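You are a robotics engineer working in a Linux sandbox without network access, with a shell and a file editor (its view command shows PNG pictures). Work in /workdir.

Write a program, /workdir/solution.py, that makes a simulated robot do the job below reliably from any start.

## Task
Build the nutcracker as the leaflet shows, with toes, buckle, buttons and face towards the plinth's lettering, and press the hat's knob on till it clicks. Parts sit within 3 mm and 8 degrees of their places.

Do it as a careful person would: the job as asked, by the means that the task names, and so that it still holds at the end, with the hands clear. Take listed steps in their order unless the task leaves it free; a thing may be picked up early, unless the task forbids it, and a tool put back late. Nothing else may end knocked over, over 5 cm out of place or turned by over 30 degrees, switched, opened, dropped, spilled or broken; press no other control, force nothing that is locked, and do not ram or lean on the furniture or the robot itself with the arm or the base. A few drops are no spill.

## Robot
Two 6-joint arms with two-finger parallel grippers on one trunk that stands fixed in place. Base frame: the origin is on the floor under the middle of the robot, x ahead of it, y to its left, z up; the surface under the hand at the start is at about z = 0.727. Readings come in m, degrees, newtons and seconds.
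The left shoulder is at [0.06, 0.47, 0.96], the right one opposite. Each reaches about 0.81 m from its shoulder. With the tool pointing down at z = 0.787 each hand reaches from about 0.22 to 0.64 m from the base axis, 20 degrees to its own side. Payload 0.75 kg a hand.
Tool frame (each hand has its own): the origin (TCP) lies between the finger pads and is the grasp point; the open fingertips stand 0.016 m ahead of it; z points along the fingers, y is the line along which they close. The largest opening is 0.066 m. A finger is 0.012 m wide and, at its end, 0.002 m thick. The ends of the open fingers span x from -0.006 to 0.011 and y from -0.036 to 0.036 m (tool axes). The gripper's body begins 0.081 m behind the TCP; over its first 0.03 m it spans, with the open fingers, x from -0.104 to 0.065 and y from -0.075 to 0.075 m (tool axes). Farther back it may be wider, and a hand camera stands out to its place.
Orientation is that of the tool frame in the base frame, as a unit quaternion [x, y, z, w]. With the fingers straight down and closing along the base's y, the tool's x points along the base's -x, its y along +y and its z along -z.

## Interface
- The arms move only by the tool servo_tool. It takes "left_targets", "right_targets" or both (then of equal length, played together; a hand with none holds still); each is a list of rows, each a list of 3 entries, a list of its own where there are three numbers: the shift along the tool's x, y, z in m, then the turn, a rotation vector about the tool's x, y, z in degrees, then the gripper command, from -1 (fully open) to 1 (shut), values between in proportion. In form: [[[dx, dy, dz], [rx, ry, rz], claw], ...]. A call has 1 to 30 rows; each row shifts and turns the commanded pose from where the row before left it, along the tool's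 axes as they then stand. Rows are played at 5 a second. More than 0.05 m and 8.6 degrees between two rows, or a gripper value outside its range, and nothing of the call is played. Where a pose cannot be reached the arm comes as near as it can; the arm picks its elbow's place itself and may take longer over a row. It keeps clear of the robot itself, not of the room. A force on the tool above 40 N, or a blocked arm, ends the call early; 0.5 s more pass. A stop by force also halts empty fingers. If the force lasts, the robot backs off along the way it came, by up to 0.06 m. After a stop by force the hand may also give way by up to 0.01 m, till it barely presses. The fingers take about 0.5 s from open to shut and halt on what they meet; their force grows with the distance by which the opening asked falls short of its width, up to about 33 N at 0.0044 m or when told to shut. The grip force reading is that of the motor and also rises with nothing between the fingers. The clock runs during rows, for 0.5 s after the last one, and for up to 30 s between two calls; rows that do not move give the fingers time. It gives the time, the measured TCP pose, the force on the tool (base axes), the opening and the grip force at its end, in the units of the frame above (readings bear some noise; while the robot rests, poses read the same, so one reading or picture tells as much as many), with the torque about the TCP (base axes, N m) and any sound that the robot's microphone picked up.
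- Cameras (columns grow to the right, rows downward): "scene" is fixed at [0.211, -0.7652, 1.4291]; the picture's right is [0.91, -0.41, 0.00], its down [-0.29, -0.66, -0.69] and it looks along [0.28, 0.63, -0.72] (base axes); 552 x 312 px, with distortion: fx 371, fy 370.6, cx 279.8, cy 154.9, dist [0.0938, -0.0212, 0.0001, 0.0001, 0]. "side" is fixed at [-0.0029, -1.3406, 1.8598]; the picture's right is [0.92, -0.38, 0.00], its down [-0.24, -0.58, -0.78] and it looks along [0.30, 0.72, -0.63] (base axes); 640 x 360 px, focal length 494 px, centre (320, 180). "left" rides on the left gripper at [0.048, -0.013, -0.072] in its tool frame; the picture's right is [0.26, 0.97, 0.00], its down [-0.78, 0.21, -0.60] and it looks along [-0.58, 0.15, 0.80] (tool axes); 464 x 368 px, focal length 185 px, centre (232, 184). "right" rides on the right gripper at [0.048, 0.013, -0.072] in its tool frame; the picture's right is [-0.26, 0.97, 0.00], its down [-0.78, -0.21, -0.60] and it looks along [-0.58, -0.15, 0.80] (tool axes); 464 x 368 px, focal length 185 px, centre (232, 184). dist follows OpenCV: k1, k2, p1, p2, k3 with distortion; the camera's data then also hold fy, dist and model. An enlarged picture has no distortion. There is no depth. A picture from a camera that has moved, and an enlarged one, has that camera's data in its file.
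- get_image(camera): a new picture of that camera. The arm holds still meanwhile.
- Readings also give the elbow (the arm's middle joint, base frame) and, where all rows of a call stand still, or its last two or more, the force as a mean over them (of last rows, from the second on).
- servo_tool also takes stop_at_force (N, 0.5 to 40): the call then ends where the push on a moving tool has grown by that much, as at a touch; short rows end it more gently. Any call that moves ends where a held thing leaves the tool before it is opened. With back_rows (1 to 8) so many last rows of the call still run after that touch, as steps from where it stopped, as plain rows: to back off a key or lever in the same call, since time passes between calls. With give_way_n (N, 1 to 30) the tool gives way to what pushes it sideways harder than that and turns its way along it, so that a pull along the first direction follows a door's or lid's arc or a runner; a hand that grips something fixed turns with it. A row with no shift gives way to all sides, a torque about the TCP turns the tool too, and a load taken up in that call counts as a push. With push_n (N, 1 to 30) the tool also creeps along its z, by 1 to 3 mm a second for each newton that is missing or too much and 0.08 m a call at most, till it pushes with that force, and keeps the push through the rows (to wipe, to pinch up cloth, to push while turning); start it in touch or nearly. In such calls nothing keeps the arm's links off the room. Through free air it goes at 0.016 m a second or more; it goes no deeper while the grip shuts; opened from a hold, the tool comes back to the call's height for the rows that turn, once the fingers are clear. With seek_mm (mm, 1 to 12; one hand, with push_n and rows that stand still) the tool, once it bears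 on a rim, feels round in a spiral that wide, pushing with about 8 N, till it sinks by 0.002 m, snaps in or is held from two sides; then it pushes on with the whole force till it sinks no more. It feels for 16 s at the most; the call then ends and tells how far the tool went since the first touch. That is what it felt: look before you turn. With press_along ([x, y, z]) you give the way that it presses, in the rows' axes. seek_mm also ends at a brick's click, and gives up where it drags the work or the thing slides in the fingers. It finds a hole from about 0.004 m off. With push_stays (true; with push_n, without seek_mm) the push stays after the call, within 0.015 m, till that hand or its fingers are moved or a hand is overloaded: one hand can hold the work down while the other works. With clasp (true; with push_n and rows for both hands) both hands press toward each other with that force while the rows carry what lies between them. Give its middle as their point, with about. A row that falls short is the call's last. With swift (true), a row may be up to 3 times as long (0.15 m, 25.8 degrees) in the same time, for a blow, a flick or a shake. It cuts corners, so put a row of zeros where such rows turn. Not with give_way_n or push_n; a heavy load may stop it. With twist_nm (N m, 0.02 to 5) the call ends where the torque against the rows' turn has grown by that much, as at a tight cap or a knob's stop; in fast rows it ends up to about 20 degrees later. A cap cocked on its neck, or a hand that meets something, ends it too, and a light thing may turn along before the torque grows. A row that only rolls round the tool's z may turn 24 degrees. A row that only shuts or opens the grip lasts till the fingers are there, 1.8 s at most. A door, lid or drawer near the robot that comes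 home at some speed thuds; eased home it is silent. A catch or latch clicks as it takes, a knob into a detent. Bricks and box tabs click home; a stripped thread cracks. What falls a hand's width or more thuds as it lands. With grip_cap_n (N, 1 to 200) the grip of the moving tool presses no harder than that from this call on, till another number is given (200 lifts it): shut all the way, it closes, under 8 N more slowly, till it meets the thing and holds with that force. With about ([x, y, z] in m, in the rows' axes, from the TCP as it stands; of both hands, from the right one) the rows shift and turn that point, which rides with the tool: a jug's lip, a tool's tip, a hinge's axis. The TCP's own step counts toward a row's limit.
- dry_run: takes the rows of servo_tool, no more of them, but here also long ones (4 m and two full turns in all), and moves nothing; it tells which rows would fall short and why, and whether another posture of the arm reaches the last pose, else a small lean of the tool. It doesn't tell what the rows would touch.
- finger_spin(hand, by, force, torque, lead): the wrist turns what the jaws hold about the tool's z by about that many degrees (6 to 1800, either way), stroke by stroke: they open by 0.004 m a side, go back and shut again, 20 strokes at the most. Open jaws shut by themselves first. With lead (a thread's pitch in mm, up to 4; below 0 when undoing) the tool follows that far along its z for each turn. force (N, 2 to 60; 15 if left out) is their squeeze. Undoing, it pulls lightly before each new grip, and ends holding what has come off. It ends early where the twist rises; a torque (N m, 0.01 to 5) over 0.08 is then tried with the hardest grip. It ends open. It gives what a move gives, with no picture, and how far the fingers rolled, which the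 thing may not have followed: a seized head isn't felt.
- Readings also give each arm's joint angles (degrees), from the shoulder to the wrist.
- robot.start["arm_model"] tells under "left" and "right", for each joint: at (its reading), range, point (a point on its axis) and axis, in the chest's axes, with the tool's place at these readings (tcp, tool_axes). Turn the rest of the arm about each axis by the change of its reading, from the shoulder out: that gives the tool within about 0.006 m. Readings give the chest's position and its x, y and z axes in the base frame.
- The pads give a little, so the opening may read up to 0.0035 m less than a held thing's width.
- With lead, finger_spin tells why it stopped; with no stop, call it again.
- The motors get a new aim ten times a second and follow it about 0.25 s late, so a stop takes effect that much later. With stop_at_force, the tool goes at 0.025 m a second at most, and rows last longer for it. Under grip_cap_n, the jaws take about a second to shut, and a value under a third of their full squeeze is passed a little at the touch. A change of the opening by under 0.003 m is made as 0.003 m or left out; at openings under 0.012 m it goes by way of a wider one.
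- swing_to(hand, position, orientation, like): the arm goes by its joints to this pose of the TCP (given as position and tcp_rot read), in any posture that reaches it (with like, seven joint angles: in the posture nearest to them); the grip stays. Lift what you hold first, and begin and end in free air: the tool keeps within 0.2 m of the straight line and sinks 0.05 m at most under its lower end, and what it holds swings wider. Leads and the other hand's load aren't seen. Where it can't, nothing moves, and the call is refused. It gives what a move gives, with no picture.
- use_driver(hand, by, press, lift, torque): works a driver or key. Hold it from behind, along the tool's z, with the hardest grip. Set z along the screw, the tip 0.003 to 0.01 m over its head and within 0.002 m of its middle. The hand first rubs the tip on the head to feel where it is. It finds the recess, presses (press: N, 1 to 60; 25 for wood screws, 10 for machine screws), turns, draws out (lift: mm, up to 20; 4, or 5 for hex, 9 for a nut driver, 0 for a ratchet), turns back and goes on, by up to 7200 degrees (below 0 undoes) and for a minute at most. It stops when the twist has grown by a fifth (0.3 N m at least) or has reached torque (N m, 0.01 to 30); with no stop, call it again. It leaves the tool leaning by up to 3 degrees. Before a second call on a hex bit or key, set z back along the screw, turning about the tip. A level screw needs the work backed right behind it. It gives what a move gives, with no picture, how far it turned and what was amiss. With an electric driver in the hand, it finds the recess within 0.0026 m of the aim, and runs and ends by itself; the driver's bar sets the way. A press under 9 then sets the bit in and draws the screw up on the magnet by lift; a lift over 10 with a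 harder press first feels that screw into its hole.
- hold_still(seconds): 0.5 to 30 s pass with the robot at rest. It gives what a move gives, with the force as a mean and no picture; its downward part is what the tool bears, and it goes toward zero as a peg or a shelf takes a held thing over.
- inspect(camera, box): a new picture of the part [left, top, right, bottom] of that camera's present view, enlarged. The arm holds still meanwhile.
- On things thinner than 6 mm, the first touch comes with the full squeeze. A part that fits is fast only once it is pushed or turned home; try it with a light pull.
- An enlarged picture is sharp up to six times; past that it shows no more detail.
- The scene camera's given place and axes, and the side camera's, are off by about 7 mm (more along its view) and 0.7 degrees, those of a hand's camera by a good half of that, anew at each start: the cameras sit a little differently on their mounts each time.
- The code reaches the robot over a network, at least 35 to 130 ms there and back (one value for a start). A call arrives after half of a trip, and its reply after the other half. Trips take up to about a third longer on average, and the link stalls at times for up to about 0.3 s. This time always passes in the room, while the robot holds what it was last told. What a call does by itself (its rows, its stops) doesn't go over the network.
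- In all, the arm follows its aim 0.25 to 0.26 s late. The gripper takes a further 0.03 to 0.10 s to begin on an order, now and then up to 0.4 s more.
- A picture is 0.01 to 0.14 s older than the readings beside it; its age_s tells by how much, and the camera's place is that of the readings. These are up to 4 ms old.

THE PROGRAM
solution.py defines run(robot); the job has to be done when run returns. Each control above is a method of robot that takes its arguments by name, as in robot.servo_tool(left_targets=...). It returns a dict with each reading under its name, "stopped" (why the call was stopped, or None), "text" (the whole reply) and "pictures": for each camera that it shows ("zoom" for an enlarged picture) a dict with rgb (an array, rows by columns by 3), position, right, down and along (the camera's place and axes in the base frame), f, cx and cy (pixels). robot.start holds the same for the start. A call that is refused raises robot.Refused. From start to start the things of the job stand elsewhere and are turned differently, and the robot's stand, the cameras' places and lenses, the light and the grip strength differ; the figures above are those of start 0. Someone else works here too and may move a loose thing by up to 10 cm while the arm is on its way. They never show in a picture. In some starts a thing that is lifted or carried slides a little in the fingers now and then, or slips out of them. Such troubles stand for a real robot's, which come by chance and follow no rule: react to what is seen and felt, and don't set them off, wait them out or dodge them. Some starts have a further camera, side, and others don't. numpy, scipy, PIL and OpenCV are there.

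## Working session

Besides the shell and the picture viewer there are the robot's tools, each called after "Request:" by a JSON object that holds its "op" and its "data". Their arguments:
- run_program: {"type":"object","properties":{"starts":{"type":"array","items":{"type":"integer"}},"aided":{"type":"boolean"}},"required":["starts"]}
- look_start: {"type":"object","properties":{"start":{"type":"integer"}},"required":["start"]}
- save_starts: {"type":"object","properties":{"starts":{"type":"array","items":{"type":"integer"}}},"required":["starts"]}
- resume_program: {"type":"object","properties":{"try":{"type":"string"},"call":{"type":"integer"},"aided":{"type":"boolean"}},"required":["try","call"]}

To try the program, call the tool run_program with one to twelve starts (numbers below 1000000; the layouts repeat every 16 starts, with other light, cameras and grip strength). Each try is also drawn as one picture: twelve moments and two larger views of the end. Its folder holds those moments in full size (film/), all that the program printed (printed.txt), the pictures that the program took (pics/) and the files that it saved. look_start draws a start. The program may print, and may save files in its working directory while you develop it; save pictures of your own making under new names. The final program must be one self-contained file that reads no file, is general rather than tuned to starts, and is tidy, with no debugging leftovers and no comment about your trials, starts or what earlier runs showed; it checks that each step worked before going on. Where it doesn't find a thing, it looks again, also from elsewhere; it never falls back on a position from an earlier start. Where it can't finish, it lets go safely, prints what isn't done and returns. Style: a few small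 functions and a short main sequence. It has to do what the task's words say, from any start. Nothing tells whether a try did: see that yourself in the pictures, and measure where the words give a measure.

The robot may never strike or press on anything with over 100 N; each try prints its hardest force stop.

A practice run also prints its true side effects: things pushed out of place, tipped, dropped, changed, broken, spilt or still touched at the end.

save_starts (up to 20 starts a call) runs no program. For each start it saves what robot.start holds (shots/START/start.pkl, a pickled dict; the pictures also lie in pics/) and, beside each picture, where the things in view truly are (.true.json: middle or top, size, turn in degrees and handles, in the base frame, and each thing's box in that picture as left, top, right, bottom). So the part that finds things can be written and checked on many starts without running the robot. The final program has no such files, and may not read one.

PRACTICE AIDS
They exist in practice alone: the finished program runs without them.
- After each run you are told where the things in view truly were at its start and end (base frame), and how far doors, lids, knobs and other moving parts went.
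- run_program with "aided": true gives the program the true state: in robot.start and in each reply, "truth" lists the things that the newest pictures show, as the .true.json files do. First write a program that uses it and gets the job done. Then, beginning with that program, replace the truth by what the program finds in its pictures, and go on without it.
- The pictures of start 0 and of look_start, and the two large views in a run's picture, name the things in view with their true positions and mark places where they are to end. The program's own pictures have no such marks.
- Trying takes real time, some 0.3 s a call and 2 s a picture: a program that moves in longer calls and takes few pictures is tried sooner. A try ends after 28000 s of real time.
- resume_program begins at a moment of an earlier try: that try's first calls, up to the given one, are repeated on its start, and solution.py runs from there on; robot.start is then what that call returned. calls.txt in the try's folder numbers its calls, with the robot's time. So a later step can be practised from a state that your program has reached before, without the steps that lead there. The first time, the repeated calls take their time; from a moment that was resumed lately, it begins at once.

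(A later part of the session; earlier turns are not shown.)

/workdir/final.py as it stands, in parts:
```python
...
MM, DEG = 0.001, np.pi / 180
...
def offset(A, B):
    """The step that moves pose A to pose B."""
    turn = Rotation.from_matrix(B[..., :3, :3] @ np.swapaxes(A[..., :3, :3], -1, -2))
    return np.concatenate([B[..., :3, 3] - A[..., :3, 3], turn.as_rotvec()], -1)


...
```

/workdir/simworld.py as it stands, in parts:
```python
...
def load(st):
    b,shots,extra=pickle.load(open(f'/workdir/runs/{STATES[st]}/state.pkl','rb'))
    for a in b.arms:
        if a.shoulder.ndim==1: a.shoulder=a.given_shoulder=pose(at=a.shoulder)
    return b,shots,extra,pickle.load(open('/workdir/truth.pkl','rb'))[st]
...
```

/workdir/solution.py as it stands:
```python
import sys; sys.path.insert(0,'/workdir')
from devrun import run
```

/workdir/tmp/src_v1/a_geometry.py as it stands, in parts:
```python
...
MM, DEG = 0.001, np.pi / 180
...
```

```bash
cd /workdir && cat > tmp/e.py <<'E'
import sys; sys.path.insert(0,'tmp'); from ed import ed
ed('i', "turn < 4.5 * DEG", "turn < (3.3 if part.name == 'boot' else 4.5) * DEG")
E
./py tmp/e.py; cat build.py; cat src/a_geometry.py; sed -n 1,20p src/b_parts.py
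```

```text
"""build.py -> final.py (tidy concatenation of src/)"""
import glob,re
s=''.join(open(f).read() for f in sorted(glob.glob('/workdir/src/[a-y]_*.py')))
s=''.join(l for l in s.splitlines(True) if not l.rstrip().endswith('#DEV'))
assert 'trace(' not in s
open('/workdir/final.py','w').write(s); compile(s,'final','exec'); print(len(s.splitlines()),'lines; longest',max(map(len,s.splitlines())))
"""Builds the nutcracker kit on its plinth, in the leaflet's order, and presses the hat's knob on till it clicks.

Things are found and measured by fitting the edges of their models to pictures from the two hand cameras.
The arms are first calibrated on the plinth. Then, for each step, one arm takes the part (setting it down and gripping
it anew if no single grasp serves), the other arm's camera watches it onto its seat, and both check how it sits.
"""
import collections
import contextlib
import copy
import functools
import itertools

import cv2
import numpy as np
from scipy import ndimage
from scipy.optimize import least_squares
from scipy.sparse.csgraph import dijkstra
from scipy.spatial import ConvexHull
from scipy.spatial.transform import Rotation

MM, DEG = 0.001, np.pi / 180
X, Y, Z = np.eye(3)
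norm, inv = np.linalg.norm, np.linalg.inv


# ---------------------------------------------------------------- poses

def pose(turn=(0, 0, 0), at=(0, 0, 0)):
    """A 4x4 pose from a rotation (vector or matrix) and a position."""
    T, turn = np.eye(4), np.asarray(turn, float)
    T[:3, :3] = turn if turn.ndim == 2 else cv2.Rodrigues(turn)[0]
    T[:3, 3] = at
    return T


def spin(axis, angles):
    """The poses that turn about an axis by each of the angles."""
    K, angles = np.pad(np.cross(np.eye(3), axis), (0, 1)), np.asarray(angles, float)[..., None, None]
    return np.eye(4) + np.sin(angles) * K + (1 - np.cos(angles)) * (K @ K)


def apply(T, points):
    return np.asarray(points) @ T[:3, :3].T + T[:3, 3]


def unit(v):
    return v / (norm(v, axis=-1, keepdims=True) + 1e-12)


def moved(T, step):
    """T shifted by step[:3] and turned about its own origin by step[3:]."""
    return pose(pose(step[3:])[:3, :3] @ T[:3, :3], T[:3, 3] + step[:3])


def raised(T, height):
    return pose(at=height * Z) @ T


def offset(A, B):
    """The step that moves pose A to pose B."""
    turn = Rotation.from_matrix(B[..., :3, :3] @ np.swapaxes(A[..., :3, :3], -1, -2))
    return np.concatenate([B[..., :3, 3] - A[..., :3, 3], turn.as_rotvec()], -1)


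def spread(*sigmas):
    """The weight matrix of a pose that is known to so many mm (3 values) and degrees (3 values)."""
    return np.diag((np.repeat(sigmas, 6 // len(sigmas)) * np.repeat([MM, DEG], 3)) ** -2.0)


# ---------------------------------------------------------------- shapes

PAINTS = dict(none=(150, 130, 110), table=(175, 140, 100), grey=(130, 131, 135), green=(50, 115, 65),
              black=(42, 42, 42), gold=(175, 135, 50), white=(225, 222, 218), chalk=(225, 222, 218),
              red=(165, 42, 42), wood=(215, 175, 125), pale=(230, 190, 145), blue=(55, 85, 155),
              skin=(205, 155, 125), hole=(70, 55, 40))
PAINT = {name: i for i, name in enumerate(PAINTS)}


def lathe(*profile, at=(0, 0), oval=1.0, arc=(0, 360)):
    """Corner points of a round solid from (radius, height) pairs; arc is in degrees from the front (-y)."""
    count = int(np.ceil((arc[1] - arc[0]) / (9 if max(profile)[0] > 9 else 18)))
    angles = np.linspace(*arc, count + 1) * DEG
    return [(at[0] + r * np.sin(a), at[1] - oval * r * np.cos(a), z) for r, z in profile for a in angles]


def block(xs, ys, zs):
    return list(itertools.product(xs, ys, zs))


class Shape:
    """A union of convex, painted solids (given in mm), with points along their edges."""

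    def __init__(self, spacing, *solids):
        self.solids, self.corners, edges = [], [], []
        for paint, points in solids:
            hull = ConvexHull(np.array(points) * MM)
            box = np.r_[np.c_[np.eye(3), -hull.max_bound], np.c_[-np.eye(3), hull.min_bound]]
            self.solids.append((PAINT[paint], np.unique(np.r_[hull.equations, box].round(7), axis=0)))
            self.corners.append(hull.points)
            edges += self.edge_points(hull, spacing * MM)
        self.points, self.tangents, self.left, self.right = np.reshape(edges, (-1, 4, 3)).transpose(1, 0, 2)
        self.sharp = (self.left * self.right).sum(1) < np.cos(25 * DEG)
        self.corners = np.vstack(self.corners)
        self.half = np.ptp(self.corners, axis=0) / 2
        self.middle = self.corners.min(0) + self.half
        self.radius = norm(self.corners - self.middle, axis=1).max()
        self.end_for_end = pose(X * np.pi, 2 * self.middle[2] * Z)
        spaced = np.unique(self.points // (12 * MM), axis=0, return_index=True)[1]
        self.balls = np.c_[self.points[spaced], np.full(len(spaced), 2 * MM)]

    @staticmethod
    def edge_points(hull, spacing):
        for face, (corners, neighbours) in enumerate(zip(hull.simplices, hull.neighbors)):
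            for k, other in enumerate(neighbours):
                left, right = hull.equations[[face, other], :3]
                if other > face and left @ right < 0.99999:
                    a, b = hull.points[np.delete(corners, k)]
                    count = int(norm(b - a) / spacing + 0.8)
                    for i in range(count):
                        yield a + (b - a) * (i + 0.5) / count, unit(b - a), left, right


class Body:
    """A shape at a pose; a camera is a body without a shape."""

    def __init__(self, shape, T, name=''):
        self.shape, self.pose, self.name = shape, T, name
        self.rivals = []  # other poses that explained the last views nearly as well

    @property
    def middle(self):
        return apply(self.pose, self.shape.middle)

    @property
    def corners(self):
        return apply(self.pose, self.shape.corners)


def cast(bodies, origin, rays):
    """For each ray: 1 / depth, paint and index of the body that it meets first."""
    near, paint, which = np.zeros(len(rays)), np.zeros(len(rays), int), np.full(len(rays), -1)
    directions = unit(rays)
    for index, body in enumerate(bodies):
        to = body.middle - origin
        reach = to @ to - body.shape.radius ** 2
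        chosen = np.flatnonzero(directions @ to > (np.sqrt(reach) if reach > 0 else -np.inf))
        if not len(chosen):
            continue
        start = np.r_[(origin - body.pose[:3, 3]) @ body.pose[:3, :3], 1]
        local = (rays[chosen] @ body.pose[:3, :3]).T.astype(np.float32)
        for colour, planes in body.shape.solids:
            height = planes @ start + 1e-12
            if height.max() > 0:
                scaled = (planes[:, :3] / -height[:, None]).astype(np.float32)
                enter, leave = (scaled[height > 0] @ local).min(0), (scaled[height < 0] @ local).max(0)
                hit = (enter > leave) & (enter > near[chosen])
                near[chosen[hit]], paint[chosen[hit]], which[chosen[hit]] = enter[hit], colour, index
    return near, paint, which


def clearance(balls, bodies, enough=30 * MM):
    """How far each set of balls (..., ball, [x, y, z, radius]) stays from the bodies, up to enough."""
    flat = balls.reshape(-1, 4).astype(np.float32)
    gaps = np.full(len(flat), enough)
    for body in bodies:
        to_local = inv(body.pose @ pose(at=body.shape.middle)).astype(np.float32)
        local = to_local[:3, :3] @ flat[:, :3].T + to_local[:3, 3:]
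        near = np.flatnonzero((np.abs(local) - body.shape.half[:, None]).max(0) < flat[:, 3] + gaps)
        points = np.vstack([local[:, near] + body.shape.middle[:, None], np.ones(len(near))]).astype(np.float32)
        for _, planes in body.shape.solids if len(near) else []:
            gaps[near] = np.minimum(gaps[near], (planes.astype(np.float32) @ points).max(0) - flat[near, 3])
    return gaps.reshape(balls.shape[:-1]).min(-1)


def room(points, bodies):
    """How far points are from the bodies, up to 0.1 m."""
    return clearance(np.insert(points, 3, 0, -1)[..., None, :], bodies, 0.1)


# ---------------------------------------------------------------- the kit (mm; every front faces -y)

def disc(paint, radius, low, high, **more):
    return paint, lathe((radius, low), (radius, high), **more)


def peg(radius, low, high, at=(0, 0)):
    return 'wood', lathe((radius, low), (radius, high - 1.2), (radius - 1, high), at=at)


def stud(paint, angle, height, *profile):
    """A round solid that sticks out level from the axis, at an angle from the front."""
    return paint, apply(pose(Z * angle * DEG, height * Z) @ spin(X, np.pi / 2), lathe(*profile))


def wrapped(angles, heights):
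    """Points on the side of the head."""
    return np.stack([21.3 * np.sin(angles * DEG), -21.3 * np.cos(angles * DEG), heights], -1)
```

```bash
cd /workdir && grep -n -B12 -A14 "lag 9" runs/037_start218/log.txt | cut -c1-170 | grep -v settle; grep -n -B8 -A8 "Trouble" runs/037_start219/log.txt | cut -c1-170; grep -n -A28 "obs13 " runs/037_start229/log.txt | cut -c1-170
```

```text
234-== 8 head call 813 pics 200 t 1482 cpu 121 wall 1769
235-obs62 examine head:0.56 [-0.3 0.1 -0.3 -0.1 0.6 -46.6] alt [0.99]
236-obs63 examine head:0.57 [0.2 -0.2 -0.1 -0.0 -0.2 46.6] alt [0.00]
237-obs64 examine head:0.59 [0.0 0.0 0.0 0.0 -0.0 -0.0] alt [0.00]
238-plan head:R30f(1.0) home
239-obs65 resting head:0.56 [1.0 -0.4 -0.6 0.0 -0.5 0.2] 
240-obs66 resting head:0.68 [-0.4 -0.5 -0.0 -0.6 0.1 0.0] 
244-grip 0.042 0.0405 28.7
245-Trouble: the head is not in the fingers.
246:lag 9
247-lag 6
248-work 0.628 [0.2 -0.1 0.5]
249-survey head58 hat52 knob52(t86) drum42 cpu 144
250-obs67 examine drum:0.56 [0.3 0.0 -0.5 -1.8 0.3 -0.0] alt [0.00]
251-== 8 head call 938 pics 248 t 1712 cpu 145 wall 1930
252-obs68 examine head:0.65 [0.1 0.4 -0.5 -0.0 -0.3 57.1] alt [0.00]
253-plan head:R30f(0.9) home
254-obs69 resting head:0.53 [0.0 -0.3 -0.4 -0.1 -0.3 -0.1] 
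255-obs70 resting head:0.58 [-0.5 -0.2 0.1 -0.6 0.4 0.6] 
256-grip 0.042 0.0405 28.8
257-obs71 sight head:0.54 [-0.1 -0.3 0.5 -0.6 0.1 -1.0] chest:0.61 [-1.0 0.8 -0.6 -0.1 -0.1 -0.2] 
258-  near [-1.9 -0.0 25.2 -0.1 0.2 0.0] F [7 9 1]
259-  near [-0.5 -0.3 16.4 -0.2 0.5 0.1] F [-4 -3 -1]
260-obs72 sight head:0.53 [0.1 0.1 -0.1 0.2 -0.1 -0.0] chest:0.55 [0.3 0.1 -0.2 0.1 -0.2 -0.0] 
302-  down [-0.8 0.0 2.6 0.2 0.1 -0.0] F [4 5 -1]
303-  down [1.6 1.7 0.4 0.7 -0.7 -0.2] F [2 3 10]
304-obs75 sight hat:0.65 [-1.3 -1.2 -0.4 -1.0 0.4 -0.0] head:0.59 [-0.4 -0.0 -0.1 -0.4 0.4 -0.1] 
305-SITS hat [0.1 0.0 0.3 0.6]
306-== 10 knob call 1037 pics 244 t 1867 cpu 132 wall 2145
307-other 0.0 0.064
308-other 0.0 0.044
309-obs76 examine knob:0.00 [-6.4 6.1 -16.9 -0.3 -9.7 -13.4] alt [0.00]
310:Trouble: the knob is not where it was seen.
311-work 0.639 [0.7 1.3 0.0]
312-survey knob53(t87) drum35 cpu 155
313-obs77 examine drum:0.64 [0.2 0.6 1.7 0.1 -0.4 -0.0] alt [0.00]
314-== 10 knob call 1126 pics 284 t 2040 cpu 156 wall 2290
315-obs78 examine knob:0.55 [0.1 -0.3 0.2 -2.0 1.5 1.0] alt [0.21]
316-plan knob:R70fs(4.5) home
317-obs79 resting knob:0.70 [-1.1 -1.3 2.3 2.5 -1.9 0.6] 
318-obs80 resting knob:0.57 [-0.2 0.1 -0.1 0.6 -0.5 -0.0] 
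49:obs13 sight boot:0.56 [-0.8 -1.1 -17.5 -0.1 0.5 -0.5] plinth:0.63 [-0.2 -1.6 -0.3 -0.2 -0.1 -0.3] 
50-  near [-1.0 -0.0 108.4 -0.1 -0.0 0.2] F [0 -0 -4]
51-  near [0.4 1.4 104.1 0.5 -0.1 -0.6] F [1 2 2]
52-obs14 sight boot:0.54 [-0.1 -0.1 0.2 0.1 -0.2 0.0] plinth:0.68 [0.3 0.2 0.3 0.1 0.0 0.1] 
53-  near [-2.5 0.7 97.8 -0.0 0.3 0.0] F [-4 -3 1]
54-  near [-0.9 -0.7 96.1 -0.2 0.2 0.3] F [-5 -4 -0]
55-  down [0.7 1.1 90.6 -0.0 -0.4 -0.0] F [-0 0 1]
56-  down [-0.4 0.6 84.7 -0.0 -0.1 0.1] F [-1 -0 2]
57-  down [0.5 0.8 79.9 -0.0 -0.2 -0.1] F [0 1 4]
58-  down [0.5 1.0 75.3 0.1 -0.1 -0.1] F [1 2 2]
59-  down [1.3 1.7 74.0 0.2 -0.3 -0.2] F [-1 -1 5]
60-  stir [-0.7 -0.6 70.3 -0.0 0.2 0.2] F [2 2 2]
61-  down [0.2 0.0 65.0 -0.2 -0.2 0.3] F [-0 0 2]
62-  down [0.1 0.2 59.4 -0.1 0.1 -0.1] F [0 -1 2]
63-  down [-0.1 0.4 54.0 -0.1 0.1 -0.0] F [0 2 2]
64-  down [0.6 0.6 48.8 -0.1 0.1 -0.1] F [0 0 2]
65-  down [0.2 0.9 43.7 -0.0 -0.0 0.0] F [2 1 2]
66-  down [0.4 0.9 38.6 0.0 0.0 -0.0] F [0 2 1]
67-  down [0.0 0.9 33.8 -0.0 0.1 0.0] F [1 1 2]
68-  down [0.4 0.7 29.2 -0.0 -0.0 0.0] F [1 1 1]
69-  down [0.7 0.8 22.9 0.1 0.1 -0.2] F [1 2 1]
70-  down [1.1 1.1 18.2 0.4 -0.1 -0.4] F [1 1 2]
71-  down [0.4 0.7 13.5 0.3 -0.1 -0.1] F [2 2 2]
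72-  down [0.4 0.9 7.5 0.2 0.0 -0.1] F [0 1 3]
73-  down [0.6 1.0 2.1 0.3 -0.0 -0.1] F [1 1 2]
74-  down [1.4 1.1 -0.0 0.3 -0.3 0.0] F [-0 1 4]
75-obs15 examine boot:0.54 [-0.4 0.0 -0.1 -0.2 -0.1 -0.3] alt [0.48]
76-obs16 sight boot:0.43 [-0.6 -0.2 0.2 0.2 0.2 -0.2] plinth:0.56 [-0.1 0.4 -0.1 -0.1 0.1 0.1] 
77-SITS boot [-0.3 0.1 0.3 0.9]
```

```bash
cd /workdir && cat > tmp/e.py <<'E'
import sys; sys.path.insert(0,'tmp'); from ed import ed
ed('d', "            if offset(stop, self.pose)[2] > 12 * MM:", "            if span[2] < 0 and offset(stop, self.pose)[2] > 12 * MM:")
E
./py tmp/e.py; ./py build.py && cp final.py solution.py && cp final.py tmp/solution_v2.py && rm -rf tmp/src_v2 && cp -r src tmp/src_v2; ./py -m pyflakes solution.py 2>&1 | head; grep -n "#" solution.py | grep -v -- "-----" | cut -c1-170; grep -n -E "open\(|pickle|print\(" solution.py
```

```text
1675 lines; longest 134
python3.13: No module named pyflakes
128:        self.rivals = []  # other poses that explained the last views nearly as well
246:# Where each kind can be gripped, the best place first: the height on its axis, and its half widths there along x and y.
252:# The leaflet's steps: the part, what it goes on, its seat there, and how far it slides down to that seat.
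263:BY_JOINTS = spread(0.3, 0.06)  # how well a calibrated arm tells where its camera is
273:TRUST = np.array([dict(none=0, pale=0.4, wood=0.6, gold=0.6, green=0.6).get(paint, 0.9) for paint in PAINTS])  # glare bleaches some
485:        if grey.sum() > 20:  # the board around the body shows the tint of the light
520:STIFFNESS = np.array([43, 265, 227, 78, 37, 10])  # N m / rad
521:DRAG = np.array([0.12, 0.8, 0.45, 0.25, 0.25, 0.3]) * DEG  # how far friction keeps each joint behind its aim
843:    depths = {8 * MM: 0, 3.5 * MM: 0.6, 3 * MM - narrow / 3: 16}  # how far the fingertips pass the axis, and its cost
922:        self.refuted = []  # the kinds and places of finds that a close look did not bear out
923:        self.suspects = []  # stand-ins where a part that was not found could be
1131:SURE, SEEN, STILL_THERE = 0.5, 0.27, 0.15  # the least ratings of a sure find, of any find, and of a thing where it was left
1662:            print(f'Trouble: {trouble}.')
1673:            print(f'Stopped: {trouble}.')
1675:    print(f'Not fitted: {", ".join(left)}.' if left else 'The nutcracker is built and its knob has clicked.')
```

Request:
{"op": "run_program", "data": {"starts": [231,232,237,238,239,242,243,244]}}

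```text
start 231: the program ran to its end; ended at 1759 s after 1050 calls; force stops 0; side effects: none; picture: runs/038_start231/film.png
truly, at the start (base frame, m): green plinth middle [0.417, 0.037, 0.8], turned 14.0 degrees; black boot middle [0.391, 0.28, 0.758], turned -77.0 degrees; white leg middle [0.475, 0.172, 0.757], turned -103.0 degrees; black boot middle [0.642, 0.253, 0.758], turned -119.0 degrees; white leg middle [0.563, 0.157, 0.757], turned -30.0 degrees; belted coat skirt middle [0.553, 0.219, 0.755], turned -173.0 degrees; red chest middle [0.508, -0.15, 0.771], turned -37.0 degrees; red arm middle [0.319, -0.349, 0.764], turned 117.0 degrees; red arm middle [0.516, -0.35, 0.764], turned 32.0 degrees; painted head middle [0.379, 0.182, 0.763], turned 177.0 degrees; tall black hat middle [0.268, -0.157, 0.762], turned 25.0 degrees; blue drum middle [0.577, 0.357, 0.743], turned -31.0 degrees; gold hat knob middle [0.311, -0.08, 0.745], turned 135.0 degrees; grey project board middle [0.44, 0.026, 0.731], turned -103.0 degrees
truly, at the end (base frame, m): green plinth middle [0.418, 0.036, 0.8], turned 14.0 degrees; black boot middle [0.404, 0.035, 0.788], turned 14.0 degrees; white leg middle [0.402, 0.042, 0.829], turned -137.0 degrees; black boot middle [0.431, 0.041, 0.788], turned 14.0 degrees; white leg middle [0.43, 0.049, 0.829], turned 14.0 degrees; belted coat skirt middle [0.416, 0.046, 0.866], turned 14.0 degrees; red chest middle [0.416, 0.045, 0.906], turned 14.0 degrees; red arm middle [0.378, 0.037, 0.905], turned 69.0 degrees; red arm middle [0.454, 0.055, 0.905], turned 129.0 degrees; painted head middle [0.417, 0.042, 0.954], turned 14.0 degrees; tall black hat middle [0.416, 0.045, 0.994], turned -50.0 degrees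; blue drum middle [0.478, 0.025, 0.777], turned -67.0 degrees; gold hat knob middle [0.416, 0.045, 1.023], turned -75.0 degrees
The nutcracker is built and its knob has clicked.

start 232: the program ran to its end; ended at 3550 s after 1839 calls; force stops 0; side effects: none; picture: runs/038_start232/film.png
truly, at the start (base frame, m): green plinth middle [0.339, 0.186, 0.801], turned 27.0 degrees; black boot middle [0.294, 0.382, 0.759], turned -115.0 degrees; white leg middle [0.323, 0.298, 0.758], turned -32.0 degrees; black boot middle [0.436, 0.354, 0.759], turned -142.0 degrees; white leg middle [0.181, 0.405, 0.758], turned 15.0 degrees; belted coat skirt middle [0.397, 0.417, 0.756], turned 21.0 degrees; red chest middle [0.535, 0.023, 0.772], turned 28.0 degrees; red arm middle [0.605, -0.129, 0.765], turned -21.0 degrees; red arm middle [0.525, -0.138, 0.765], turned -33.0 degrees; painted head middle [0.326, -0.038, 0.764], turned 139.0 degrees; tall black hat middle [0.521, 0.257, 0.763], turned -93.0 degrees; blue drum middle [0.329, 0.474, 0.756], turned 36.0 degrees; gold hat knob middle [0.553, 0.106, 0.746], turned 176.0 degrees; grey project board middle [0.383, 0.2, 0.732], turned -78.0 degrees
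truly, at the end (base frame, m): green plinth middle [0.348, 0.186, 0.801], turned 25.0 degrees; black boot middle [0.335, 0.183, 0.789], turned 26.0 degrees; white leg middle [0.331, 0.19, 0.831], turned 28.0 degrees; black boot middle [0.36, 0.194, 0.789], turned 27.0 degrees; white leg middle [0.169, 0.402, 0.737], turned -82.0 degrees; belted coat skirt middle [0.411, 0.418, 0.756], turned 19.0 degrees; red chest middle [0.54, 0.02, 0.772], turned 27.0 degrees; red arm middle [0.605, -0.129, 0.765], turned -21.0 degrees; red arm middle [0.525, -0.138, 0.765], turned -33.0 degrees; painted head middle [0.33, -0.036, 0.765], turned 137.0 degrees; tall black hat middle [0.531, 0.255, 0.763], turned -95.0 degrees; blue drum middle [0.342, 0.476, 0.756], turned 35.0 degrees; gold hat knob middle [0.603, 0.106, 0.735], turned -150.0 degrees
Trouble: no grasp takes the leg to its place.
Trouble: no grasp takes the leg to its place.
Trouble: no grasp takes the leg to its place.
Trouble: no grasp takes the leg to its place.
Trouble: no grasp takes the leg to its place.
Trouble: no grasp takes the leg to its place.
Not fitted: leg, skirt, chest, arm, arm, head, hat, knob, drum.

start 237: the program ran to its end; ended at 2300 s after 1342 calls; force stops 0; side effects: none; picture: runs/038_start237/film.png
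truly, at the start (base frame, m): green plinth middle [0.446, 0.041, 0.795], turned -169.0 degrees; black boot middle [0.583, 0.083, 0.753], turned 136.0 degrees; white leg middle [0.483, 0.151, 0.752], turned -83.0 degrees; black boot middle [0.463, 0.232, 0.753], turned -63.0 degrees; white leg middle [0.299, 0.172, 0.731], turned -87.0 degrees; belted coat skirt middle [0.642, -0.005, 0.75], turned 5.0 degrees; red chest middle [0.625, -0.204, 0.766], turned -94.0 degrees; red arm middle [0.637, -0.371, 0.759], turned 139.0 degrees; red arm middle [0.485, -0.287, 0.763], turned -83.0 degrees; painted head middle [0.501, -0.095, 0.758], turned 92.0 degrees; tall black hat middle [0.414, -0.226, 0.757], turned -173.0 degrees; blue drum middle [0.569, 0.327, 0.75], turned -132.0 degrees; gold hat knob middle [0.547, -0.193, 0.74], turned -148.0 degrees; grey project board middle [0.502, 0.003, 0.726], turned -83.0 degrees
truly, at the end (base frame, m): green plinth middle [0.447, 0.039, 0.795], turned -168.0 degrees; black boot middle [0.462, 0.04, 0.783], turned -169.0 degrees; white leg middle [0.464, 0.033, 0.824], turned 0.0 degrees; black boot middle [0.434, 0.034, 0.783], turned -168.0 degrees; white leg middle [0.436, 0.027, 0.824], turned -176.0 degrees; belted coat skirt middle [0.45, 0.03, 0.861], turned -168.0 degrees; red chest middle [0.45, 0.03, 0.901], turned -168.0 degrees; red arm middle [0.412, 0.022, 0.9], turned 152.0 degrees; red arm middle [0.488, 0.038, 0.9], turned 7.0 degrees; painted head middle [0.45, 0.034, 0.949], turned -168.0 degrees; tall black hat middle [0.45, 0.031, 0.989], turned -90.0 degrees; blue drum middle [0.389, 0.052, 0.772], turned 101.0 degrees; gold hat knob middle [0.45, 0.031, 1.018], turned -77.0 degrees
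The nutcracker is built and its knob has clicked.

start 238: the program ran to its end; ended at 2212 s after 1247 calls; force stops 0; side effects: none; picture: runs/038_start238/film.png
truly, at the start (base frame, m): green plinth middle [0.444, 0.111, 0.805], turned 83.0 degrees; black boot middle [0.394, 0.321, 0.764], turned -150.0 degrees; white leg middle [0.391, 0.251, 0.763], turned 38.0 degrees; black boot middle [0.279, 0.094, 0.764], turned -60.0 degrees; white leg middle [0.21, 0.297, 0.742], turned -93.0 degrees; belted coat skirt middle [0.471, 0.314, 0.76], turned 17.0 degrees; red chest middle [0.491, -0.1, 0.776], turned -7.0 degrees; red arm middle [0.485, -0.279, 0.77], turned -35.0 degrees; red arm middle [0.584, -0.244, 0.77], turned -140.0 degrees; painted head middle [0.63, 0.069, 0.75], turned 104.0 degrees; tall black hat middle [0.329, -0.051, 0.767], turned 84.0 degrees; blue drum middle [0.364, 0.449, 0.747], turned 7.0 degrees; gold hat knob middle [0.38, -0.045, 0.751], turned -27.0 degrees; grey project board middle [0.413, 0.089, 0.737], turned -83.0 degrees
truly, at the end (base frame, m): green plinth middle [0.446, 0.11, 0.805], turned 83.0 degrees; black boot middle [0.445, 0.124, 0.794], turned 83.0 degrees; white leg middle [0.434, 0.097, 0.835], turned 101.0 degrees; black boot middle [0.442, 0.096, 0.794], turned 83.0 degrees; white leg middle [0.438, 0.125, 0.835], turned 20.0 degrees; belted coat skirt middle [0.436, 0.111, 0.872], turned 83.0 degrees; red chest middle [0.436, 0.112, 0.912], turned 83.0 degrees; red arm middle [0.441, 0.15, 0.911], turned -15.0 degrees; red arm middle [0.431, 0.073, 0.911], turned -68.0 degrees; painted head middle [0.439, 0.112, 0.96], turned 83.0 degrees; tall black hat middle [0.436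, 0.112, 1.0], turned 73.0 degrees; blue drum middle [0.479, 0.161, 0.783], turned -147.0 degrees; gold hat knob middle [0.436, 0.112, 1.028], turned -106.0 degrees
Trouble: the hat is not in the fingers.
The nutcracker is built and its knob has clicked.

start 239: the program ran to its end; ended at 2508 s after 1449 calls; force stops 0; side effects: none; picture: runs/038_start239/film.png
truly, at the start (base frame, m): green plinth middle [0.448, 0.098, 0.799], turned 113.0 degrees; black boot middle [0.294, 0.168, 0.735], turned -74.0 degrees; white leg middle [0.464, 0.247, 0.756], turned -33.0 degrees; black boot middle [0.36, 0.269, 0.757], turned -16.0 degrees; white leg middle [0.295, 0.078, 0.735], turned 91.0 degrees; belted coat skirt middle [0.631, 0.07, 0.75], turned -95.0 degrees; red chest middle [0.547, -0.104, 0.77], turned -94.0 degrees; red arm middle [0.528, -0.294, 0.763], turned -152.0 degrees; red arm middle [0.402, -0.275, 0.763], turned 96.0 degrees; painted head middle [0.476, -0.117, 0.762], turned -148.0 degrees; tall black hat middle [0.338, -0.046, 0.761], turned -172.0 degrees; blue drum middle [0.592, 0.397, 0.754], turned 49.0 degrees; gold hat knob middle [0.494, -0.039, 0.744], turned -6.0 degrees; grey project board middle [0.472, 0.092, 0.73], turned -94.0 degrees
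truly, at the end (base frame, m): green plinth middle [0.452, 0.094, 0.799], turned 115.0 degrees; black boot middle [0.455, 0.08, 0.787], turned 114.0 degrees; white leg middle [0.437, 0.103, 0.828], turned -130.0 degrees; black boot middle [0.444, 0.106, 0.787], turned 113.0 degrees; white leg middle [0.449, 0.077, 0.828], turned -129.0 degrees; belted coat skirt middle [0.443, 0.09, 0.865], turned 115.0 degrees; red chest middle [0.443, 0.09, 0.905], turned 115.0 degrees; red arm middle [0.426, 0.125, 0.904], turned -167.0 degrees; red arm middle [0.459, 0.054, 0.904], turned 63.0 degrees; painted head middle [0.445, 0.091, 0.953], turned 116.0 degrees; tall black hat middle [0.443, 0.09, 0.993], turned -146.0 degrees; blue drum middle [0.452, 0.154, 0.776], turned 4.0 degrees; gold hat knob middle [0.443, 0.09, 1.022], turned -111.0 degrees
The nutcracker is built and its knob has clicked.

start 242: the program ran to its end; ended at 2377 s after 1335 calls; force stops 0; side effects: none; picture: runs/038_start242/film.png
truly, at the start (base frame, m): green plinth middle [0.492, 0.085, 0.797], turned -1.0 degrees; black boot middle [0.425, 0.37, 0.755], turned -121.0 degrees; white leg middle [0.485, 0.276, 0.754], turned -97.0 degrees; black boot middle [0.284, 0.11, 0.733], turned -100.0 degrees; white leg middle [0.358, 0.208, 0.754], turned -107.0 degrees; belted coat skirt middle [0.634, 0.454, 0.747], turned 21.0 degrees; red chest middle [0.572, -0.097, 0.768], turned 108.0 degrees; red arm middle [0.29, -0.224, 0.761], turned 25.0 degrees; red arm middle [0.522, -0.254, 0.761], turned 115.0 degrees; painted head middle [0.471, -0.084, 0.76], turned 15.0 degrees; tall black hat middle [0.302, -0.017, 0.759], turned 160.0 degrees; blue drum middle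 [0.563, 0.47, 0.74], turned 161.0 degrees; gold hat knob middle [0.359, -0.068, 0.742], turned 174.0 degrees; grey project board middle [0.467, 0.127, 0.728], turned -97.0 degrees
truly, at the end (base frame, m): green plinth middle [0.493, 0.085, 0.797], turned -2.0 degrees; black boot middle [0.508, 0.088, 0.785], turned -2.0 degrees; white leg middle [0.508, 0.095, 0.826], turned -33.0 degrees; black boot middle [0.479, 0.088, 0.785], turned -3.0 degrees; white leg middle [0.48, 0.096, 0.826], turned -19.0 degrees; belted coat skirt middle [0.494, 0.096, 0.863], turned -2.0 degrees; red chest middle [0.494, 0.096, 0.903], turned -4.0 degrees; red arm middle [0.532, 0.093, 0.902], turned -16.0 degrees; red arm middle [0.455, 0.098, 0.902], turned 112.0 degrees; painted head middle [0.494, 0.092, 0.951], turned -4.0 degrees; tall black hat middle [0.494, 0.095, 0.991], turned -136.0 degrees; blue drum middle [0.548, 0.059, 0.774], turned -40.0 degrees; gold hat knob middle [0.494, 0.095, 1.02], turned -166.0 degrees
Trouble: the boot is not in the fingers.
Trouble: the leg is no longer in its place.
The nutcracker is built and its knob has clicked.

start 243: the program ran to its end; ended at 1954 s after 1129 calls; force stops 0; side effects: none; picture: runs/038_start243/film.png
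truly, at the start (base frame, m): green plinth middle [0.373, 0.07, 0.806], turned -162.0 degrees; black boot middle [0.561, 0.304, 0.742], turned 126.0 degrees; white leg middle [0.338, 0.19, 0.764], turned -145.0 degrees; black boot middle [0.326, 0.251, 0.764], turned 15.0 degrees; white leg middle [0.502, 0.361, 0.764], turned 86.0 degrees; belted coat skirt middle [0.446, 0.254, 0.761], turned 163.0 degrees; red chest middle [0.528, -0.047, 0.777], turned 110.0 degrees; red arm middle [0.279, -0.295, 0.77], turned -7.0 degrees; red arm middle [0.402, -0.313, 0.77], turned -171.0 degrees; painted head middle [0.43, -0.146, 0.77], turned -143.0 degrees; tall black hat middle [0.363, -0.072, 0.768], turned 146.0 degrees; blue drum middle [0.269, 0.322, 0.761], turned -108.0 degrees; gold hat knob middle [0.255, -0.031, 0.751], turned 87.0 degrees; grey project board middle [0.385, 0.052, 0.737], turned -86.0 degrees
truly, at the end (base frame, m): green plinth middle [0.375, 0.068, 0.806], turned -162.0 degrees; black boot middle [0.363, 0.062, 0.794], turned -162.0 degrees; white leg middle [0.392, 0.063, 0.835], turned 0.0 degrees; black boot middle [0.39, 0.07, 0.794], turned -162.0 degrees; white leg middle [0.365, 0.054, 0.835], turned 145.0 degrees; belted coat skirt middle [0.379, 0.059, 0.873], turned -161.0 degrees; red chest middle [0.379, 0.059, 0.913], turned -161.0 degrees; red arm middle [0.342, 0.047, 0.911], turned 91.0 degrees; red arm middle [0.416, 0.071, 0.911], turned -71.0 degrees; painted head middle [0.378, 0.062, 0.96], turned -161.0 degrees; tall black hat middle [0.379, 0.059, 1.001], turned 106.0 degrees; blue drum middle [0.316, 0.075, 0.783], turned -80.0 degrees; gold hat knob middle [0.379, 0.059, 1.029], turned -149.0 degrees
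The nutcracker is built and its knob has clicked.

start 244: the program ran to its end; ended at 2155 s after 1215 calls; force stops 0; side effects: none; picture: runs/038_start244/film.png
truly, at the start (base frame, m): green plinth middle [0.479, 0.009, 0.809], turned -42.0 degrees; black boot middle [0.5, 0.193, 0.768], turned 86.0 degrees; white leg middle [0.577, 0.13, 0.767], turned 125.0 degrees; black boot middle [0.544, 0.302, 0.768], turned 149.0 degrees; white leg middle [0.56, -0.148, 0.767], turned 114.0 degrees; belted coat skirt middle [0.657, 0.139, 0.764], turned -127.0 degrees; red chest middle [0.483, -0.242, 0.78], turned -132.0 degrees; red arm middle [0.256, -0.281, 0.774], turned -37.0 degrees; red arm middle [0.403, -0.38, 0.774], turned -180.0 degrees; painted head middle [0.396, -0.164, 0.773], turned 43.0 degrees; tall black hat middle [0.6, -0.062, 0.772], turned -15.0 degrees; blue drum middle [0.623, 0.277, 0.765], turned -178.0 degrees; gold hat knob middle [0.335, -0.144, 0.758], turned -127.0 degrees; grey project board middle [0.503, 0.004, 0.741], turned -127.0 degrees
truly, at the end (base frame, m): green plinth middle [0.482, 0.008, 0.809], turned -42.0 degrees; black boot middle [0.473, 0.019, 0.798], turned -42.0 degrees; white leg middle [0.478, 0.025, 0.839], turned 116.0 degrees; black boot middle [0.494, 0.0, 0.798], turned -42.0 degrees; white leg middle [0.499, 0.006, 0.839], turned -117.0 degrees; belted coat skirt middle [0.489, 0.015, 0.876], turned -41.0 degrees; red chest middle [0.488, 0.016, 0.916], turned -40.0 degrees; red arm middle [0.459, 0.04, 0.915], turned 74.0 degrees; red arm middle [0.519, -0.01, 0.915], turned 158.0 degrees; painted head middle [0.486, 0.013, 0.964], turned -39.0 degrees; tall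 black hat middle [0.488, 0.016, 1.004], turned -5.0 degrees; blue drum middle [0.507, -0.047, 0.787], turned 149.0 degrees; gold hat knob middle [0.488, 0.016, 1.032], turned 169.0 degrees
Trouble: the head is not where it was seen.
The nutcracker is built and its knob has clicked.
```

View /workdir/runs/038_start232/film.png

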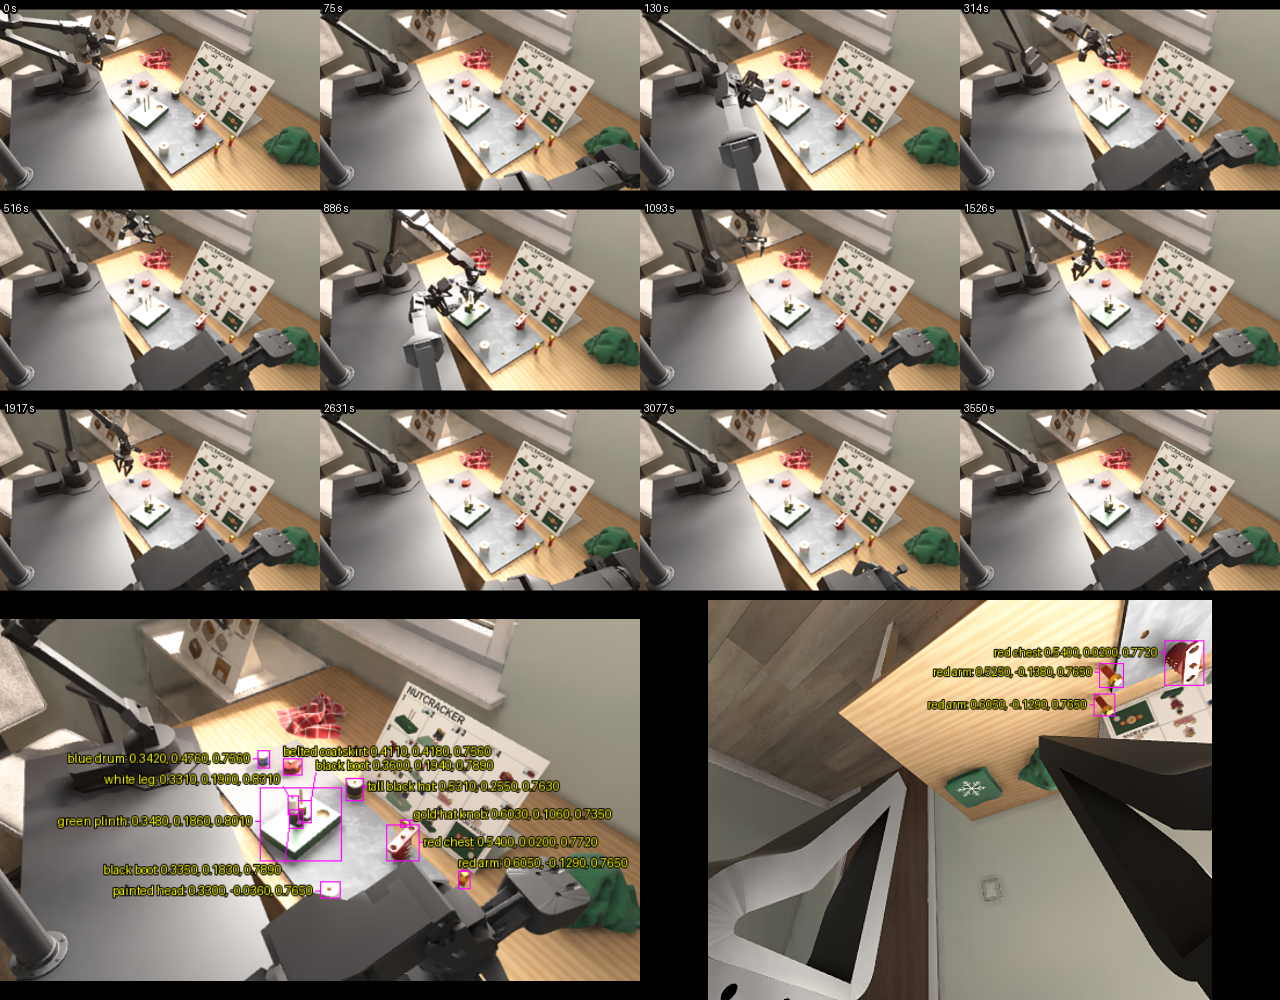

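```bash
cd /workdir && cat tmp/pc.py; head -5 runs/038_start232/calls.txt | cut -c1-300; ls runs/038_start232/ runs/038_start232/film; ls runs/038_start232/pics | wc -l
```

```text
"""pc.py RUNDIR cols scale call.. : the pictures that these calls took"""
import sys,glob,cv2,numpy as np; sys.path.insert(0,'tmp'); from mont import mont
d=glob.glob(f'runs/{sys.argv[1].replace("_","_start")}')[0]; calls=[int(l.split()[0]) for l in open(d+'/calls.txt') if 'inspect' in l]; F=sorted(glob.glob(d+'/pics/*zoom*.png'),key=lambda f:int(f.split('/')[-1].split('_')[0])); P=[]
print(len(calls),len(F),F[:2])
for c in map(int,sys.argv[4:]):
    im=cv2.imread(F[calls.index(c)])[...,::-1].copy(); cv2.putText(im,str(c),(5,25),0,.9,(255,0,255),2); P.append(im)
mont(P,'tmp/o.jpg',int(sys.argv[2]),float(sys.argv[3]))
1 1.2 s servo_tool
2 3.4 s servo_tool
3 5.3 s servo_tool
4 6.2 s swing_to
5 7.4 s servo_tool
runs/038_start232/:
calls.txt
film
film.png
pics
printed.txt
solution.py

runs/038_start232/film:
00_0s.png
01_75s.png
02_130s.png
03_314s.png
04_516s.png
05_886s.png
06_1093s.png
07_1526s.png
08_1917s.png
09_2631s.png
10_3077s.png
11_3550s.png
1538
```

```bash
cd /workdir && grep inspect runs/038_start232/calls.txt | awk '$1<760{printf "%s(%d) ", $1,$2}' | cut -c1-2500; echo; for r in runs/03[1-7]*; do s=${r##*start}; [ $((s%16)) = 8 ] && echo $r && grep -m1 -B12 -A3 "== 0" $r/log.txt | grep -v settle | cut -c1-200; done
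```

```text
11(20) 12(20) 13(21) 14(21) 18(30) 19(30) 20(30) 21(30) 24(36) 25(36) 26(36) 27(36) 30(42) 31(42) 32(42) 33(42) 36(45) 37(45) 38(46) 39(46) 46(65) 47(65) 48(65) 49(65) 53(75) 54(75) 55(75) 56(75) 59(80) 60(80) 61(80) 62(80) 65(86) 66(87) 67(87) 68(87) 71(90) 72(90) 73(90) 74(91) 80(106) 86(118) 89(123) 92(130) 95(134) 99(146) 104(156) 107(162) 113(180) 116(188) 121(199) 125(209) 128(214) 134(231) 138(244) 141(248) 145(288) 146(288) 147(288) 148(288) 152(298) 153(298) 154(298) 155(298) 158(304) 159(304) 160(304) 161(304) 164(310) 165(310) 166(310) 167(310) 170(313) 171(313) 172(313) 173(313) 180(333) 181(333) 182(333) 183(333) 187(342) 188(342) 189(342) 190(342) 193(348) 194(348) 195(348) 196(348) 199(354) 200(354) 201(354) 202(354) 205(358) 206(358) 207(358) 208(358) 214(403) 218(411) 222(421) 226(431) 230(443) 234(449) 238(457) 242(466) 248(483) 255(500) 259(516) 260(516) 261(516) 262(516) 266(526) 267(526) 268(526) 269(526) 272(532) 273(532) 274(532) 275(532) 278(537) 279(537) 280(537) 281(538) 284(541) 285(541) 286(541) 287(541) 294(561) 295(561) 296(561) 297(561) 301(570) 302(570) 303(571) 304(571) 307(576) 308(576) 309(577) 310(577) 313(582) 314(582) 315(582) 316(582) 319(586) 320(586) 321(586) 322(586) 328(625) 332(634) 336(644) 343(650) 363(700) 364(700) 365(700) 366(700) 369(703) 370(703) 371(703) 372(703) 406(749) 412(764) 416(775) 417(775) 418(775) 419(775) 425(789) 429(798) 434(812) 441(818) 456(860) 457(860) 458(860) 459(860) 462(863) 463(863) 464(863) 465(863) 498(911) 505(930) 509(941) 510(941) 511(941) 512(941) 521(970) 525(978) 529(987) 536(993) 548(1020) 549(1020) 550(1020) 551(1020) 554(1023) 555(1023) 556(1023) 557(1023) 580(1047) 581(1047) 582(1047) 583(1047) 590(1067) 597(1086) 604(1105) 611(1130) 612(1130) 613(1130) 614(1130) 618(1139)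 619(1139) 620(1140) 621(1140) 624(1145) 625(1145) 626(1146) 627(1146) 630(1151) 631(1152) 632(1152) 633(1152) 636(1155) 637(1155) 638(1155) 639(1155) 646(1175) 647(1175) 648(1175) 649(1175) 653(1184) 654(1184) 655(1184) 656(1184) 659(1190) 660(1190) 661(1190) 662(1190) 665(1196) 666(1196) 667(1196) 668(1196) 671(1200) 672(1200) 673(1200) 674(1200) 681(1248) 682(1248) 683(1249) 684(1249) 688(1258) 689(1258) 690(1258) 691(1258) 694(1264) 695(1264) 696(1264) 697(1264) 700(1270) 701(1270) 702(1270) 703(1270) 706(1273) 707(1274) 708(1274) 709(1274) 716(1293) 717(1293) 718(1293) 719(1293) 723(1302) 724(1302) 725(1302) 726(1302) 729(1308) 730(1308) 731(1308) 732(1308) 735(1314) 736(1314) 737(1314) 738(1314) 74

runs/031_start136
calibrated 0.0 18 of 19 sup [0.65 0.84] [-1.0 0.0 -0.3 2.5 2.7 -5.8][1.8 -0.2 0.7 -0.1 0.1 0.2] [1.2 -0.0 -0.3 -3.6 -0.0 1.0][-2.0 0.2 -0.7 -0.3 0.1 0.2] t 183.5
work 0.548 [-0.2 -0.1 0.5]
survey leg78 arm75 leg72(t88) boot65 hat59 chest55 skirt51 drum48 knob44(t90) boot43 head41 cpu 78
== 0 boot call 138 pics 56 t 261 cpu 78 wall 383
other 0.534 0.482
other 0.534 0.199
obs1 examine boot:0.53 [1.4 -0.4 -1.0 0.0 -0.9 1.3] alt [0.76]
runs/033_start168
calibrated 0.0 17 of 17 sup [0.74 0.85] [-0.9 0.1 -0.3 2.5 2.6 -5.8][2.0 -0.0 0.8 -0.3 0.1 0.1] [1.2 -0.1 -0.2 -3.6 -0.0 1.2][-2.0 0.0 -0.8 -0.3 0.0 0.2] t 213.8
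work 0.512 [0.3 -0.0 1.1]
survey skirt69 chest68 arm67 boot64 arm63 boot62 leg60 knob51(t91) leg49(t87) head45 drum41 hat36 cpu 56
work 0.508 [0.0 0.2 -0.4]
survey skirt69 chest68 arm67 boot64 arm63 boot62 leg60 knob51(t91) leg49(t87) head46 drum44(t162) hat37 cpu 89
== 0 boot call 216 pics 97 t 418 cpu 89 wall 444
other 0.52 0.45
other 0.52 0.171
obs1 examine boot:0.52 [1.6 0.1 -1.1 -0.3 -0.4 0.4] alt [0.62]
runs/034_start184
runs/036_start216
calibrated 0.0 18 of 19 sup [0.45 0.82] [-0.9 0.1 -0.3 2.5 2.7 -5.8][2.0 -0.2 0.7 -0.1 0.1 0.1] [1.2 -0.1 -0.3 -3.6 -0.0 1.1][-2.0 0.2 -0.7 -0.3 0.1 0.2] t 193.0
work 0.64 [-0.1 0.4 0.4]
survey leg80 leg75(t92) arm70 boot68 arm67 chest60 skirt52 hat51 drum48 boot46 knob44(t91) head36 cpu 125
obs1 examine drum:0.60 [0.1 0.3 -0.7 -0.3 0.8 0.0] alt [0.00]
obs2 examine boot:0.63 [0.1 -0.4 -1.6 -0.4 -0.4 1.1] alt [0.63]
obs3 examine knob:0.58 [-0.9 -0.5 -0.4 1.4 -0.1 0.5] alt [0.00]
other 0.535 0.507
other 0.535 0.216
obs4 examine head:0.53 [-0.1 -0.9 0.2 0.7 0.6 0.1] alt [0.00]
== 0 boot call 176 pics 62 t 376 cpu 134 wall 568
obs5 examine boot:0.61 [1.2 -0.0 -0.7 0.3 -0.0 0.1] alt [0.59]
plan boot:L20f(0.7) home
obs6 resting boot:0.52 [-0.3 0.2 1.2 0.1 -0.6 0.5] grep: runs/034_start184/log.txt: No such file or directory
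```

```bash
cd /workdir && cat > tmp/m2.py <<'E'
from devrun import *
for d in sorted(glob.glob('runs/0*')):
    if int(d.split('start')[1])%16==8 and os.path.exists(d+'/lag.pkl'):
        try: _,TR=pickle.load(open(d+'/lag.pkl','rb'))
        except Exception: continue
        last=None; print(d,end=' '); n=0
        for o,c,T in TR:
            s=[(round(t['centre'][0],3),round(t['centre'][1],3),round(t['centre'][2],3),t['tilt'],t['yaw']) for t in T or [] if t['name'].endswith('leg') and t['centre'][0]<.25]
            if s and s!=last and n<5: print(c,s,end=' '); last=s; n+=1
        B=[(t['centre'],t['yaw']) for o,c,T in TR for t in T or [] if 'board' in t['name']]; print('board',B[:1],B[-1:])
E
./py tmp/m2.py; ./py tmp/pc.py 038_232 4 .7 214 218 222 226 230 234 238 242 248 255 590 597
```

```text
runs/031_start136 6 [(0.212, 0.404, 0.759, 90, 85.0)] board [([0.379, 0.202, 0.742], -77.0)] [([0.379, 0.202, 0.742], -77.0)]
runs/033_start168 6 [(0.208, 0.402, 0.756, 90, 81.0)] 508 [(0.215, 0.401, 0.876, 90, 83.0)] board [([0.379, 0.202, 0.739], -77.0)] [([0.379, 0.202, 0.739], -77.0)]
runs/036_start216 6 [(0.208, 0.403, 0.758, 90, 85.0)] board [([0.379, 0.202, 0.741], -77.0)] [([0.379, 0.202, 0.741], -77.0)]
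765 765 ['runs/038_start232/pics/014_zoom.png', 'runs/038_start232/pics/015_zoom.png']
```

View /workdir/tmp/o.jpg

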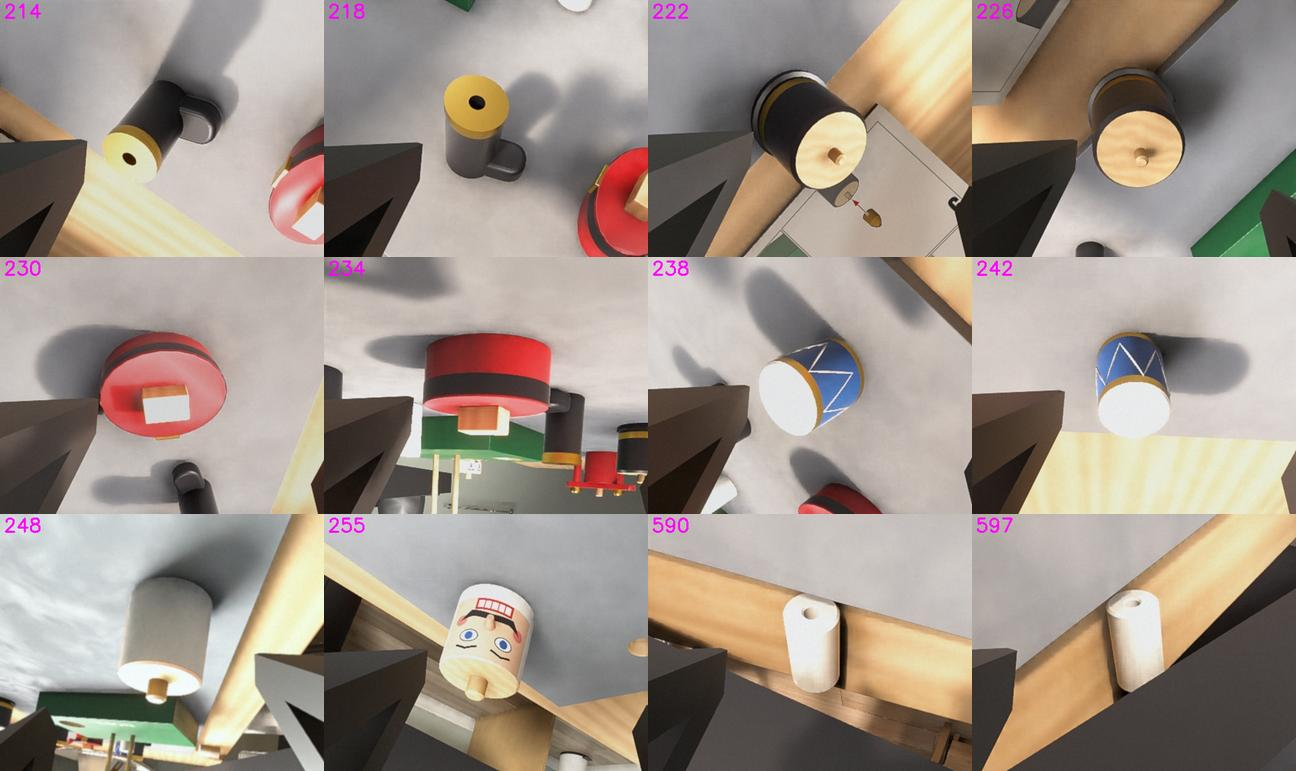

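```bash
cd /workdir && ./py tmp/pc.py 038_232 4 .7 18 19 20 21 24 25 26 27 266 267 268 269
```

```text
765 765 ['runs/038_start232/pics/014_zoom.png', 'runs/038_start232/pics/015_zoom.png']
```

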